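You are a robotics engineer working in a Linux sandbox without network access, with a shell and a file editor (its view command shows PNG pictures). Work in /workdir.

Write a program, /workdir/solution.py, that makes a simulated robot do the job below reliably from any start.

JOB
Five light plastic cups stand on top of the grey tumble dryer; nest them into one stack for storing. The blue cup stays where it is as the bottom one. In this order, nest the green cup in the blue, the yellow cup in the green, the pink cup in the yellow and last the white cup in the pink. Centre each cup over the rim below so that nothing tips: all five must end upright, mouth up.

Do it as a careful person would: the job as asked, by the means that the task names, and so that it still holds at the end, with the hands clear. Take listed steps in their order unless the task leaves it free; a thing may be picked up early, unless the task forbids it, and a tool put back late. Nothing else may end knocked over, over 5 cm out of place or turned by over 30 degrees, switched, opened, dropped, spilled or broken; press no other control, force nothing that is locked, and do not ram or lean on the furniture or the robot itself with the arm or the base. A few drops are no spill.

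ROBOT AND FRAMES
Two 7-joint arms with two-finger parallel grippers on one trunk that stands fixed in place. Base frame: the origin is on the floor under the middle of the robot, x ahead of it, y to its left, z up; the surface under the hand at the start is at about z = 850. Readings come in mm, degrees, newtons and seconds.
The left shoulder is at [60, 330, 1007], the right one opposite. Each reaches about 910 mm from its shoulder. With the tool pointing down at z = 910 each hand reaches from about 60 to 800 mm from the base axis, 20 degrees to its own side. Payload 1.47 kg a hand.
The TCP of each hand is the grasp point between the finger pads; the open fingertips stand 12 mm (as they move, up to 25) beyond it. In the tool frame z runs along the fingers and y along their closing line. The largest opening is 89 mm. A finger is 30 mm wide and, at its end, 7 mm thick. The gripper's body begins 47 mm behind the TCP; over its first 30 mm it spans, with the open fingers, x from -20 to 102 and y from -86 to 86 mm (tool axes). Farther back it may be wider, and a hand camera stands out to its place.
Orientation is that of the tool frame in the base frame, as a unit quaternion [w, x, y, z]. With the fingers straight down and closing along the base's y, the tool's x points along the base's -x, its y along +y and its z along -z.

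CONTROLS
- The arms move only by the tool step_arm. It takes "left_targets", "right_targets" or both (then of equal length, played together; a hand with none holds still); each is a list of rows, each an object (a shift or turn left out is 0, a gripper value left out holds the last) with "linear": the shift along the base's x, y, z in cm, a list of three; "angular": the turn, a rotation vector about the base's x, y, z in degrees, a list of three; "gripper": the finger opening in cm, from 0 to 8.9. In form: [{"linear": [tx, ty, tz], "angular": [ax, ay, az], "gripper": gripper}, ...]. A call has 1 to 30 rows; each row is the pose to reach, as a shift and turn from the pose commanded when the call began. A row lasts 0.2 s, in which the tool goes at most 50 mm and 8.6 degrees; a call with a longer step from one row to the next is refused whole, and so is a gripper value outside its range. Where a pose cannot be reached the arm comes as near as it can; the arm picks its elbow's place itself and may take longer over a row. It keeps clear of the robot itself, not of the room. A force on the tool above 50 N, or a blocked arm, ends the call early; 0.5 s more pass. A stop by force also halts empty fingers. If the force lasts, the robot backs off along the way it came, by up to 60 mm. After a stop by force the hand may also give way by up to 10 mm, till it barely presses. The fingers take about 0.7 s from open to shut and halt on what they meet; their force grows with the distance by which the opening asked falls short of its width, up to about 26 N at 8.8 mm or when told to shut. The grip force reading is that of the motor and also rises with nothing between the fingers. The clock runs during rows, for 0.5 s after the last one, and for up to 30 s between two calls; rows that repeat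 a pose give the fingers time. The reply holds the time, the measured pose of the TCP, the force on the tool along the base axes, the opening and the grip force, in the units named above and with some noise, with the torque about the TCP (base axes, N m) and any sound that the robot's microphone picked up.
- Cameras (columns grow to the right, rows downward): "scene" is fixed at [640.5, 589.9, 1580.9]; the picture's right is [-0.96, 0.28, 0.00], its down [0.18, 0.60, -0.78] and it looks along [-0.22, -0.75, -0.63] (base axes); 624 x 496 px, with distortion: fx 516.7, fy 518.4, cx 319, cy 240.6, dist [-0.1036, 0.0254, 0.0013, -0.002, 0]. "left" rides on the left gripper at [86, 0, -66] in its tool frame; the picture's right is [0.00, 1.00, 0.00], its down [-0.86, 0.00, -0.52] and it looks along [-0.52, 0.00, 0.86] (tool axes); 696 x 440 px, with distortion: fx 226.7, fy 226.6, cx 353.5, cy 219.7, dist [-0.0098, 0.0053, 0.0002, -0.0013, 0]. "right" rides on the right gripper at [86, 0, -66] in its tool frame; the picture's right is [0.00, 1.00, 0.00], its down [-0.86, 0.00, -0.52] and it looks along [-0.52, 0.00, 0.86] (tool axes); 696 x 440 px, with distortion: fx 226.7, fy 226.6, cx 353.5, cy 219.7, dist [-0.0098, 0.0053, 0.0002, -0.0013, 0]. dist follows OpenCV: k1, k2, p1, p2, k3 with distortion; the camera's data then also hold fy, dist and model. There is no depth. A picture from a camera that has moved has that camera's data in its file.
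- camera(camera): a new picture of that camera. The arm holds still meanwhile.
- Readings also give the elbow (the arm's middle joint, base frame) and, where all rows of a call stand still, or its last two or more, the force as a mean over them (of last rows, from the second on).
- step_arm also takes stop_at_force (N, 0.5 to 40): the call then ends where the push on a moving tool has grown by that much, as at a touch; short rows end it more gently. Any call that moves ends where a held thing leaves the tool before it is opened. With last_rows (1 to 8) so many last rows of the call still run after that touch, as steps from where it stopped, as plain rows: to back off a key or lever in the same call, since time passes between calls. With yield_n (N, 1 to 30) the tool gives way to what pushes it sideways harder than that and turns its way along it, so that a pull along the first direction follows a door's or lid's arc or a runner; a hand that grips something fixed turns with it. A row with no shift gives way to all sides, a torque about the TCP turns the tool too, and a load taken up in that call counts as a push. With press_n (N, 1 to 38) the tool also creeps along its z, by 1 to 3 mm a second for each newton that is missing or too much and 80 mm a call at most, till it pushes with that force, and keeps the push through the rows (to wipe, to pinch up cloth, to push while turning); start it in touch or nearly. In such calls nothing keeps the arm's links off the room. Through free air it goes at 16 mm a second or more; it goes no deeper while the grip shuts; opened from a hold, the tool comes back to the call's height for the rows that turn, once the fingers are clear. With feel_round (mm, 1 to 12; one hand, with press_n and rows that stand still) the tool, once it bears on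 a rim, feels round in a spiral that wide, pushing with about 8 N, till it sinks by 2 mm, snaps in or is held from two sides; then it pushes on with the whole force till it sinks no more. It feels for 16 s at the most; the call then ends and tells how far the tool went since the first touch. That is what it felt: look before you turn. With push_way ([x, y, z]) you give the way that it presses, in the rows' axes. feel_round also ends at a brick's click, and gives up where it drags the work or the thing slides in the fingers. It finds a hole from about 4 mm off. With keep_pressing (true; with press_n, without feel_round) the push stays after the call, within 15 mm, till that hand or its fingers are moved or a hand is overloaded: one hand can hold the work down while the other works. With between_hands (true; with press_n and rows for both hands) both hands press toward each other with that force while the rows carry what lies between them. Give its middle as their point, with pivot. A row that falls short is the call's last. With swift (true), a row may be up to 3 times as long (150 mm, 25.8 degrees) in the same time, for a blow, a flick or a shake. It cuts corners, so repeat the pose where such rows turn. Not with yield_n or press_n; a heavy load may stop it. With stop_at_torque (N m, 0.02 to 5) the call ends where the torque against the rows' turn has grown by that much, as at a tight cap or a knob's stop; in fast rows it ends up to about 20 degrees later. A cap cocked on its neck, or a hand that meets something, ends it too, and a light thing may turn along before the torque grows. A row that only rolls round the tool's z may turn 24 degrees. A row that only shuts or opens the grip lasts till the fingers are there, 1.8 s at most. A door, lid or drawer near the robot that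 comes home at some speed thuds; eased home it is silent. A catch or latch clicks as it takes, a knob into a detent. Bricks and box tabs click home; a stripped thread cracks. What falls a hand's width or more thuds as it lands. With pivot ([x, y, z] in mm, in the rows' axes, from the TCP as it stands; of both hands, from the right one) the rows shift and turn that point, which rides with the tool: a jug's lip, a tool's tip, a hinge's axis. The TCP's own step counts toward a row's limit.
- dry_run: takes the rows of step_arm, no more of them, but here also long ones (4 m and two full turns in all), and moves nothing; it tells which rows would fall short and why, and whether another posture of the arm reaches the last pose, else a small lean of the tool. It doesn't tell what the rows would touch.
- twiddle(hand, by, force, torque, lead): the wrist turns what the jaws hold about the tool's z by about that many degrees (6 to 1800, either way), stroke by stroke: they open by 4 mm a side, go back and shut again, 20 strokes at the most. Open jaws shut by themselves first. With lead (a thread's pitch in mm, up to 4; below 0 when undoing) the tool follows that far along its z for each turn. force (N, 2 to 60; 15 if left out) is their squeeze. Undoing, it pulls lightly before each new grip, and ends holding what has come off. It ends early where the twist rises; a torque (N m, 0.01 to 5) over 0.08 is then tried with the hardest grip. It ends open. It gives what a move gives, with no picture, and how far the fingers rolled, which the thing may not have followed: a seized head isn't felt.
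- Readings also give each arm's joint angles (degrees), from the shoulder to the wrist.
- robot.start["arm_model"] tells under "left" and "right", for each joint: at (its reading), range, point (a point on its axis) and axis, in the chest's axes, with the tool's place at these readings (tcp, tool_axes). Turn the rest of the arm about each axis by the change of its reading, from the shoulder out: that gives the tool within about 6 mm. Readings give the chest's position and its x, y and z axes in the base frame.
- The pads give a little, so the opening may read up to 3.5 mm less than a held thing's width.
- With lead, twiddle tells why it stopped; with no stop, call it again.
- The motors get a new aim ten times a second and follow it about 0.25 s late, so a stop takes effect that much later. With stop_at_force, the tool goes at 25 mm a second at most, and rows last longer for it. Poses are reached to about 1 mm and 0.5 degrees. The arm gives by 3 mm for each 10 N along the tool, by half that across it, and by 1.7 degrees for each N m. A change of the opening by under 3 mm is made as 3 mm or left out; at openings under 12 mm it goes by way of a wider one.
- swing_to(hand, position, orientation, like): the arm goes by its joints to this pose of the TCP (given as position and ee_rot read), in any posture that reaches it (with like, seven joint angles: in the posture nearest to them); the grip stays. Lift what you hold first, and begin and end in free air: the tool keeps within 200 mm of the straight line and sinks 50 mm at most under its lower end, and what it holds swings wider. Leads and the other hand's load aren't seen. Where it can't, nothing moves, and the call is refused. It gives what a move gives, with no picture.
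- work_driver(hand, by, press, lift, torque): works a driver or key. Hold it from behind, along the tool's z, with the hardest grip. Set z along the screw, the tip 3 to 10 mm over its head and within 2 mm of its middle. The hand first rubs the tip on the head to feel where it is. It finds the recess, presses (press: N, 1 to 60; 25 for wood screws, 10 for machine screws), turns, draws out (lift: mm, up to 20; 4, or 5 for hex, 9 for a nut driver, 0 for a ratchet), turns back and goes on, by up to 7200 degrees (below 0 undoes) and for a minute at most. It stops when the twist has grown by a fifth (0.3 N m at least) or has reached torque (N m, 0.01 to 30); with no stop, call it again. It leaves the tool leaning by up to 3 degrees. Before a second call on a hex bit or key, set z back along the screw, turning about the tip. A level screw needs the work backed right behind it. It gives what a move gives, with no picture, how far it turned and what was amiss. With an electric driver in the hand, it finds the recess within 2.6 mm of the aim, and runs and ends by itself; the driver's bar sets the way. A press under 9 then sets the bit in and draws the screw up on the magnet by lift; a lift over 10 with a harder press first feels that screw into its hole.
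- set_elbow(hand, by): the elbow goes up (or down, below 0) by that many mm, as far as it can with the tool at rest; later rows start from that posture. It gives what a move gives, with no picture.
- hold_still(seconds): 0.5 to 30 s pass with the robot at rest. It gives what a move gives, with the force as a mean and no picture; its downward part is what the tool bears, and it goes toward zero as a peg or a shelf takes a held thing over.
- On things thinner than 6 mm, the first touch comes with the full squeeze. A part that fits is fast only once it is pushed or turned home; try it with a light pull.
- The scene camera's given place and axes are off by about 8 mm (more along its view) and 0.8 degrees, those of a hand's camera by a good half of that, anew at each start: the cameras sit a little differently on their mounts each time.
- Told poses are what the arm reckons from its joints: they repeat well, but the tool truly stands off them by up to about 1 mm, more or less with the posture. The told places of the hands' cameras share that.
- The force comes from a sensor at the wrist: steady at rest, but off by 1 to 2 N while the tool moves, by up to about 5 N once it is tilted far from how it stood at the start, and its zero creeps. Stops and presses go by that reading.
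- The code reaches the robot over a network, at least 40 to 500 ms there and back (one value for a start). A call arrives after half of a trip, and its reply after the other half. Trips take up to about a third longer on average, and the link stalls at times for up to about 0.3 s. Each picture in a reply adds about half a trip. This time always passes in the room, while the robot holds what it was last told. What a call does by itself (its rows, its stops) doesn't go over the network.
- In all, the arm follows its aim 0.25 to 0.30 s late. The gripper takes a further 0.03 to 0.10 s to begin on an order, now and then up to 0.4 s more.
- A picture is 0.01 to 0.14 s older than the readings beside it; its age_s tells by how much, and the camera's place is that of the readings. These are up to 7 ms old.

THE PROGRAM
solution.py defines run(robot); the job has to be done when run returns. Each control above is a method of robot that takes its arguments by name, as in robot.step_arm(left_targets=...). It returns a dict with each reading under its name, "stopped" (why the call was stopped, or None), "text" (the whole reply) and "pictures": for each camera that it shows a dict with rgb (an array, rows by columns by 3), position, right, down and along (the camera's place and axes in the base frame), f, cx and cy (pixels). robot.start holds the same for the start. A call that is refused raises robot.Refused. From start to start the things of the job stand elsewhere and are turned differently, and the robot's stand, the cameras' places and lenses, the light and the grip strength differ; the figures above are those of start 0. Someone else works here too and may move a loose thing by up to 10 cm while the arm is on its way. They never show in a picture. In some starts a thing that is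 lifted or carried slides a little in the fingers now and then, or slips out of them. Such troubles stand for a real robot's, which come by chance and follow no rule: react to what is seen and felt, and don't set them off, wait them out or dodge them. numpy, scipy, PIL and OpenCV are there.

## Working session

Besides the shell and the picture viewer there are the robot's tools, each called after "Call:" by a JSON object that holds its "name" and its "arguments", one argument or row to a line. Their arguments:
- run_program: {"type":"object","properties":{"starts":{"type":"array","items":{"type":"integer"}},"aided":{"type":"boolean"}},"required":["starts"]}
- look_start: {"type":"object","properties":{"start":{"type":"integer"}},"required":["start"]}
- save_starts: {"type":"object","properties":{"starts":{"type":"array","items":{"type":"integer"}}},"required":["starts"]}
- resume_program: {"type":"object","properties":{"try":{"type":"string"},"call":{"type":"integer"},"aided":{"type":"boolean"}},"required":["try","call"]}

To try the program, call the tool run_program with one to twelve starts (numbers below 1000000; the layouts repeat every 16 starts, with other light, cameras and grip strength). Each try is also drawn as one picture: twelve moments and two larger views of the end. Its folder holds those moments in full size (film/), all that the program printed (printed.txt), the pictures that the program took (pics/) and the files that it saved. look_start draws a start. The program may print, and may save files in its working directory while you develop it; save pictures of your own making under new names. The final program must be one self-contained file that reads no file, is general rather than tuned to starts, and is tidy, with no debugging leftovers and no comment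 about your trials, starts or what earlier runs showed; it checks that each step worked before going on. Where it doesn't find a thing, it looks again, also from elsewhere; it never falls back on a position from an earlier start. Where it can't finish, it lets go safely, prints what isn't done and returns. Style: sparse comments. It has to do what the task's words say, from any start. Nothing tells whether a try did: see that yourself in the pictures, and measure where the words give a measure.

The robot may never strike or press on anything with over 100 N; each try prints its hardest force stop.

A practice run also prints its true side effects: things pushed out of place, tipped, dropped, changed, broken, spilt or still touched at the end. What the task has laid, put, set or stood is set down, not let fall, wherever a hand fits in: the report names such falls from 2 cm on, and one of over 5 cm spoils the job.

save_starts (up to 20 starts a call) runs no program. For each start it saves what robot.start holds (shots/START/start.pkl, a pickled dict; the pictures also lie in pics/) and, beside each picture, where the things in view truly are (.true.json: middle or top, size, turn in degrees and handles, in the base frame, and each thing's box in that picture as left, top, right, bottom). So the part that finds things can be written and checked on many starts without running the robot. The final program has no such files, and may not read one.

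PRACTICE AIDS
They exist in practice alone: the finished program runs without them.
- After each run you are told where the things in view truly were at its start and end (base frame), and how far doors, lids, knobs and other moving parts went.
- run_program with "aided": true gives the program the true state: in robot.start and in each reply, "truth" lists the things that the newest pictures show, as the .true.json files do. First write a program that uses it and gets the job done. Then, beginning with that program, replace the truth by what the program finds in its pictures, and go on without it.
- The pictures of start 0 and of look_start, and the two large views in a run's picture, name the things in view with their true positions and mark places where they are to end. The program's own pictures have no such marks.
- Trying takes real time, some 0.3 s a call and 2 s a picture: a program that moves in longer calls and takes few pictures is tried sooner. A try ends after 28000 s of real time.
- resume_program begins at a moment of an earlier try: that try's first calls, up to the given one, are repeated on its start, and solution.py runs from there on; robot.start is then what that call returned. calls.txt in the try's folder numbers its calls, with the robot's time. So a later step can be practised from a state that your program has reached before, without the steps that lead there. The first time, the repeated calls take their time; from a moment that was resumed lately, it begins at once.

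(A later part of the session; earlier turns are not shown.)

Call:
{"name": "run_program", "arguments": {
  "starts": [0,1,3,4,8,10,12,13],
  "aided": true
}}

```text
start 0: the program ran to its end; ended at 326 s after 195 calls; force stops 0; side effects: yellow cup tipped; picture: runs/018_start0/film.png
truly, at the start (base frame, mm): rinsing cup middle [742.0, 68.0, 894.0], turned 51.0 degrees; rinsing cup middle [571.0, 2.0, 894.0], turned -31.0 degrees; rinsing cup middle [421.0, 79.0, 894.0], turned -68.0 degrees; rinsing cup middle [759.0, -212.0, 894.0], turned -115.0 degrees; rinsing cup middle [404.0, -55.0, 894.0], turned -9.0 degrees
truly, at the end (base frame, mm): rinsing cup middle [571.0, 2.0, 946.0], turned 19.0 degrees; rinsing cup middle [571.0, 1.0, 894.0], turned -31.0 degrees; rinsing cup middle [362.0, 192.0, 34.0], turned -58.0 degrees; rinsing cup middle [759.0, -212.0, 894.0], turned -115.0 degrees; rinsing cup middle [404.0, -55.0, 894.0], turned -9.0 degrees
truly, parts that move: tumble dryer program dial turns from 0 (shut) to 315 (open) degrees: -0 at the start, -0 to -0 on the way, -0 at the end; tumble dryer power button slides from 0 (shut) to 2 (open) mm: -0 at the start, -0 to -0 on the way, -0 at the end; tumble dryer start button slides from 0 (shut) to 2 (open) mm: -0 at the start, -0 to -0 on the way, -0 at the end; tumble dryer water tank slides from 0 (shut) to 200 (open) mm: 0 at the start, 0 to 0 on the way, 0 at the end; spray bottle trigger turns from 0 (shut) to 20 (open) degrees: -0 at the start, -0 to -0 on the way, -0 at the end
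Trying again: the right hand was stopped: injected drop.
Trying again: the right hand was stopped: injected drop.
Not done, the yellow cup is not to be found. Not nested: yellow, pink, white.

start 1: the program ran to its end; ended at 805 s after 453 calls; force stops 0; side effects: none; picture: runs/018_start1/film.png
truly, at the start (base frame, mm): rinsing cup middle [658.0, 221.0, 894.0], turned 6.0 degrees; rinsing cup middle [684.0, 3.0, 894.0], turned 92.0 degrees; rinsing cup middle [630.0, -286.0, 894.0], turned -51.0 degrees; rinsing cup middle [785.0, 189.0, 894.0], turned 13.0 degrees; rinsing cup middle [738.0, -277.0, 894.0], turned -180.0 degrees; spray bottle trigger middle [650.0, 437.0, 1075.0], turned to -0.0 degrees (shut 0.0, open 20.0)
truly, at the end (base frame, mm): rinsing cup middle [684.0, 4.0, 945.0], turned -16.0 degrees; rinsing cup middle [684.0, 4.0, 894.0], turned 92.0 degrees; rinsing cup middle [684.0, 4.0, 996.0], turned -43.0 degrees; rinsing cup middle [683.0, 4.0, 1049.0], turned 71.0 degrees; rinsing cup middle [683.0, 4.0, 1102.0], turned 63.0 degrees; spray bottle trigger middle [650.0, 437.0, 1075.0], turned to -0.0 degrees (shut 0.0, open 20.0); spray bottle middle [650.0, 400.0, 985.0], turned -90.0 degrees
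truly, parts that move: spray bottle trigger turns from 0 (shut) to 20 (open) degrees: -0 at the start, -0 to -0 on the way, -0 at the end; tumble dryer water tank slides from 0 (shut) to 200 (open) mm: 0 at the start, 0 to 0 on the way, 0 at the end; tumble dryer program dial turns from 0 (shut) to 315 (open) degrees: -0 at the start, -0 to -0 on the way, -0 at the end; refill pump slides from 0 (shut) to 30 (open) mm: -0 at the start, -0 to -0 on the way, -0 at the end; tumble dryer power button slides from 0 (shut) to 2 (open) mm: -0 at the start, -0 to -0 on the way, -0 at the end; tumble dryer start button slides from 0 (shut) to 2 (open) mm: -0 at the start, -0 to -0 on the way, -0 at the end; tumble dryer door turns from 0 (shut) to 130 (open) degrees: 0 at the start, 0 to 0 on the way, 0 at the end
Trying again: the left hand was stopped: injected drop.
Trying again: the right hand was stopped: injected drop.
Trying again: the left hand was stopped: injected drop.
Trying again: the right hand was stopped: injected drop.
The five cups are nested.

start 3: the program ran to its end; ended at 129 s after 67 calls; force stops 0; side effects: green cup tipped; picture: runs/018_start3/film.png
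truly, at the start (base frame, mm): rinsing cup middle [699.0, 295.0, 894.0], turned -107.0 degrees; rinsing cup middle [631.0, 17.0, 894.0], turned -50.0 degrees; rinsing cup middle [492.0, 24.0, 894.0], turned 136.0 degrees; rinsing cup middle [828.0, 15.0, 894.0], turned -136.0 degrees; rinsing cup middle [531.0, -107.0, 894.0], turned -41.0 degrees
truly, at the end (base frame, mm): rinsing cup middle [773.0, 350.0, 884.0], turned 135.0 degrees; rinsing cup middle [631.0, 17.0, 894.0], turned -50.0 degrees; rinsing cup middle [492.0, 24.0, 894.0], turned 136.0 degrees; rinsing cup middle [828.0, 15.0, 894.0], turned -136.0 degrees; rinsing cup middle [531.0, -107.0, 894.0], turned -41.0 degrees
truly, parts that move: tumble dryer program dial turns from 0 (shut) to 315 (open) degrees: -0 at the start, -0 to -0 on the way, -0 at the end; tumble dryer water tank slides from 0 (shut) to 200 (open) mm: 0 at the start, 0 to 0 on the way, 0 at the end; spray bottle trigger turns from 0 (shut) to 20 (open) degrees: -0 at the start, -0 to -0 on the way, -0 at the end
Trying again: the left hand was stopped: injected drop.
Not done, the green cup is not to be found. Not nested: green, yellow, pink, white.

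start 4: the program ran to its end; ended at 773 s after 318 calls; force stops 0; side effects: green cup tipped; picture: runs/018_start4/film.png
truly, at the start (base frame, mm): rinsing cup middle [642.0, 111.0, 894.0], turned 71.0 degrees; rinsing cup middle [556.0, -12.0, 894.0], turned 171.0 degrees; rinsing cup middle [496.0, 121.0, 894.0], turned 164.0 degrees; rinsing cup middle [804.0, -180.0, 894.0], turned -57.0 degrees; rinsing cup middle [506.0, -160.0, 894.0], turned 47.0 degrees
truly, at the end (base frame, mm): rinsing cup middle [434.0, -32.0, 884.0], turned -134.0 degrees; rinsing cup middle [556.0, -12.0, 894.0], turned 171.0 degrees; rinsing cup middle [496.0, 121.0, 894.0], turned 164.0 degrees; rinsing cup middle [804.0, -180.0, 894.0], turned -57.0 degrees; rinsing cup middle [506.0, -160.0, 894.0], turned 47.0 degrees
truly, parts that move: tumble dryer power button slides from 0 (shut) to 2 (open) mm: -0 at the start, -0 to -0 on the way, -0 at the end; tumble dryer start button slides from 0 (shut) to 2 (open) mm: -0 at the start, -0 to -0 on the way, -0 at the end; tumble dryer program dial turns from 0 (shut) to 315 (open) degrees: -0 at the start, -0 to -0 on the way, -0 at the end; tumble dryer water tank slides from 0 (shut) to 200 (open) mm: 0 at the start, 0 to 0 on the way, 0 at the end; spray bottle trigger turns from 0 (shut) to 20 (open) degrees: -0 at the start, -0 to -0 on the way, -0 at the end
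Trying again: the left hand was stopped: injected drop.
Trying again: the right hand was stopped: stopped in row 5 (right hand): the held thing left the tool; the commanded pose is now the measured one.
Trying again: the left hand was stopped: stopped in row 5 (left hand): the held thing left the tool; the commanded pose is now the measured one.
Trying again: the left hand was stopped: stopped in row 6 (left hand): the held thing left the tool; the commanded pose is now the measured one.
Trying again: the right hand was stopped: stopped in row 5 (right hand): the held thing left the tool; the commanded pose is now the measured one.
Trying again: the right hand was stopped: stopped in row 5 (right hand): the held thing left the tool; the commanded pose is now the measured one.
Not done, too many attempts failed. Not nested: green, yellow, pink, white.

start 8: the program ran to its end; ended at 795 s after 455 calls; force stops 0; side effects: none; picture: runs/018_start8/film.png
truly, at the start (base frame, mm): rinsing cup middle [540.0, 246.0, 894.0], turned -4.0 degrees; rinsing cup middle [629.0, -5.0, 894.0], turned -136.0 degrees; rinsing cup middle [388.0, 4.0, 894.0], turned -123.0 degrees; rinsing cup middle [883.0, -26.0, 894.0], turned -153.0 degrees; rinsing cup middle [532.0, -161.0, 894.0], turned 156.0 degrees
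truly, at the end (base frame, mm): rinsing cup middle [632.0, -11.0, 946.0], turned 137.0 degrees; rinsing cup middle [632.0, -11.0, 894.0], turned -120.0 degrees; rinsing cup middle [632.0, -11.0, 997.0], turned -148.0 degrees; rinsing cup middle [632.0, -11.0, 1049.0], turned 178.0 degrees; rinsing cup middle [632.0, -11.0, 1101.0], turned -179.0 degrees
truly, parts that move: tumble dryer program dial turns from 0 (shut) to 315 (open) degrees: -0 at the start, -0 to -0 on the way, -0 at the end; tumble dryer water tank slides from 0 (shut) to 200 (open) mm: 0 at the start, 0 to 0 on the way, 0 at the end; spray bottle trigger turns from 0 (shut) to 20 (open) degrees: -0 at the start, -0 to -0 on the way, -0 at the end
Trying again: the left hand was stopped: injected drop.
Trying again: the left hand was stopped: injected drop.
Trying again: the right hand was stopped: injected drop.
Trying again: the left hand was stopped: injected drop.
The five cups are nested.

start 10: the program ran to its end; ended at 277 s after 136 calls; force stops 0; side effects: green cup tipped; picture: runs/018_start10/film.png
truly, at the start (base frame, mm): rinsing cup middle [778.0, 88.0, 894.0], turned -104.0 degrees; rinsing cup middle [715.0, -35.0, 894.0], turned -45.0 degrees; rinsing cup middle [597.0, 36.0, 894.0], turned 136.0 degrees; rinsing cup middle [905.0, -109.0, 894.0], turned 163.0 degrees; rinsing cup middle [694.0, -197.0, 894.0], turned -162.0 degrees
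truly, at the end (base frame, mm): rinsing cup middle [367.0, -161.0, 34.0], turned 0.0 degrees; rinsing cup middle [715.0, -35.0, 894.0], turned -45.0 degrees; rinsing cup middle [597.0, 36.0, 894.0], turned 136.0 degrees; rinsing cup middle [905.0, -109.0, 894.0], turned 163.0 degrees; rinsing cup middle [694.0, -197.0, 894.0], turned -162.0 degrees
truly, parts that move: tumble dryer power button slides from 0 (shut) to 2 (open) mm: -0 at the start, -0 to -0 on the way, -0 at the end; tumble dryer start button slides from 0 (shut) to 2 (open) mm: -0 at the start, -0 to -0 on the way, -0 at the end; tumble dryer program dial turns from 0 (shut) to 315 (open) degrees: -0 at the start, -0 to -0 on the way, -0 at the end; tumble dryer water tank slides from 0 (shut) to 200 (open) mm: 0 at the start, 0 to 0 on the way, 0 at the end; spray bottle trigger turns from 0 (shut) to 20 (open) degrees: -0 at the start, -0 to -0 on the way, -0 at the end
Trying again: the left hand was stopped: injected drop.
Trying again: the right hand was stopped: stopped in row 5 (right hand): the held thing left the tool; the commanded pose is now the measured one.
Trying again: the right hand was stopped: stopped in row 5 (right hand): the held thing left the tool; the commanded pose is now the measured one.
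Not done, the green cup is not to be found. Not nested: green, yellow, pink, white.

start 12: the program ran to its end; ended at 913 s after 454 calls; force stops 0; side effects: none; picture: runs/018_start12/film.png
truly, at the start (base frame, mm): rinsing cup middle [542.0, 139.0, 894.0], turned 93.0 degrees; rinsing cup middle [626.0, 1.0, 894.0], turned -26.0 degrees; rinsing cup middle [371.0, -29.0, 894.0], turned 39.0 degrees; rinsing cup middle [824.0, 78.0, 894.0], turned 103.0 degrees; rinsing cup middle [530.0, -197.0, 894.0], turned 24.0 degrees; tumble dryer program dial middle [474.0, 183.0, 776.0], turned to -0.0 degrees (shut 0.0, open 315.0); tumble dryer power button middle [370.0, 68.0, 760.0], slid to -0.0 (shut 0.0, open 2.0); tumble dryer start button middle [296.0, -6.0, 760.0], slid to -0.0 (shut 0.0, open 2.0)
truly, at the end (base frame, mm): rinsing cup middle [626.0, 1.0, 947.0], turned 37.0 degrees; rinsing cup middle [626.0, 1.0, 894.0], turned -26.0 degrees; rinsing cup middle [626.0, 1.0, 999.0], turned 154.0 degrees; rinsing cup middle [626.0, 1.0, 1051.0], turned 129.0 degrees; rinsing cup middle [626.0, 2.0, 1103.0], turned -25.0 degrees
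truly, parts that move: tumble dryer program dial turns from 0 (shut) to 315 (open) degrees: -0 at the start, -0 to -0 on the way, -0 at the end; tumble dryer power button slides from 0 (shut) to 2 (open) mm: -0 at the start, -0 to -0 on the way, -0 at the end; tumble dryer start button slides from 0 (shut) to 2 (open) mm: -0 at the start, -0 to -0 on the way, -0 at the end; tumble dryer water tank slides from 0 (shut) to 200 (open) mm: 0 at the start, 0 to 0 on the way, 0 at the end; spray bottle trigger turns from 0 (shut) to 20 (open) degrees: -0 at the start, -0 to -0 on the way, -0 at the end; refill pump slides from 0 (shut) to 30 (open) mm: -0 at the start, -0 to -0 on the way, -0 at the end
Trying again: the left hand was stopped: injected drop.
Trying again: the right hand was stopped: injected drop.
Trying again: the left hand was stopped: injected drop.
Trying again: the right hand was stopped: injected drop.
The five cups are nested.

start 13: the program ran to its end; ended at 659 s after 352 calls; force stops 0; side effects: none; picture: runs/018_start13/film.png
truly, at the start (base frame, mm): rinsing cup middle [639.0, 49.0, 894.0], turned -48.0 degrees; rinsing cup middle [747.0, -87.0, 894.0], turned 109.0 degrees; rinsing cup middle [588.0, -214.0, 894.0], turned -167.0 degrees; rinsing cup middle [815.0, 125.0, 894.0], turned 27.0 degrees; rinsing cup middle [822.0, -261.0, 894.0], turned -58.0 degrees; spray bottle trigger middle [650.0, 336.0, 1075.0], turned to -0.0 degrees (shut 0.0, open 20.0); spray bottle middle [650.0, 300.0, 985.0], turned -90.0 degrees
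truly, at the end (base frame, mm): rinsing cup middle [615.0, 18.0, 894.0], turned -177.0 degrees; rinsing cup middle [747.0, -88.0, 894.0], turned 109.0 degrees; rinsing cup middle [588.0, -214.0, 894.0], turned -167.0 degrees; rinsing cup middle [817.0, 126.0, 894.0], turned 26.0 degrees; rinsing cup middle [822.0, -261.0, 894.0], turned -58.0 degrees; spray bottle trigger middle [650.0, 336.0, 1075.0], turned to -0.0 degrees (shut 0.0, open 20.0); spray bottle middle [650.0, 300.0, 985.0], turned -90.0 degrees
truly, parts that move: spray bottle trigger turns from 0 (shut) to 20 (open) degrees: -0 at the start, -0 to -0 on the way, -0 at the end; tumble dryer water tank slides from 0 (shut) to 200 (open) mm: 0 at the start, 0 to 0 on the way, 0 at the end; tumble dryer program dial turns from 0 (shut) to 315 (open) degrees: -0 at the start, -0 to -0 on the way, -0 at the end; refill pump slides from 0 (shut) to 30 (open) mm: -0 at the start, -0 to -0 on the way, -0 at the end; tumble dryer power button slides from 0 (shut) to 2 (open) mm: -0 at the start, -0 to -0 on the way, -0 at the end
Trying again: the right hand was stopped: stopped in row 8 (right hand): the held thing left the tool; the commanded pose is now the measured one.
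Trying again: the left hand was stopped: injected drop.
Trying again: the right hand was stopped: stopped in row 6 (right hand): the held thing left the tool; the commanded pose is now the measured one.
Trying again: the right hand was stopped: stopped in row 5 (right hand): the held thing left the tool; the commanded pose is now the measured one.
Trying again: the right hand was stopped: stopped in row 11 (right hand): the held thing left the tool; the commanded pose is now the measured one.
Trying again: the right hand was stopped: stopped in row 6 (right hand): the held thing left the tool; the commanded pose is now the measured one.
Not done, too many attempts failed. Not nested: green, yellow, pink, white.
```

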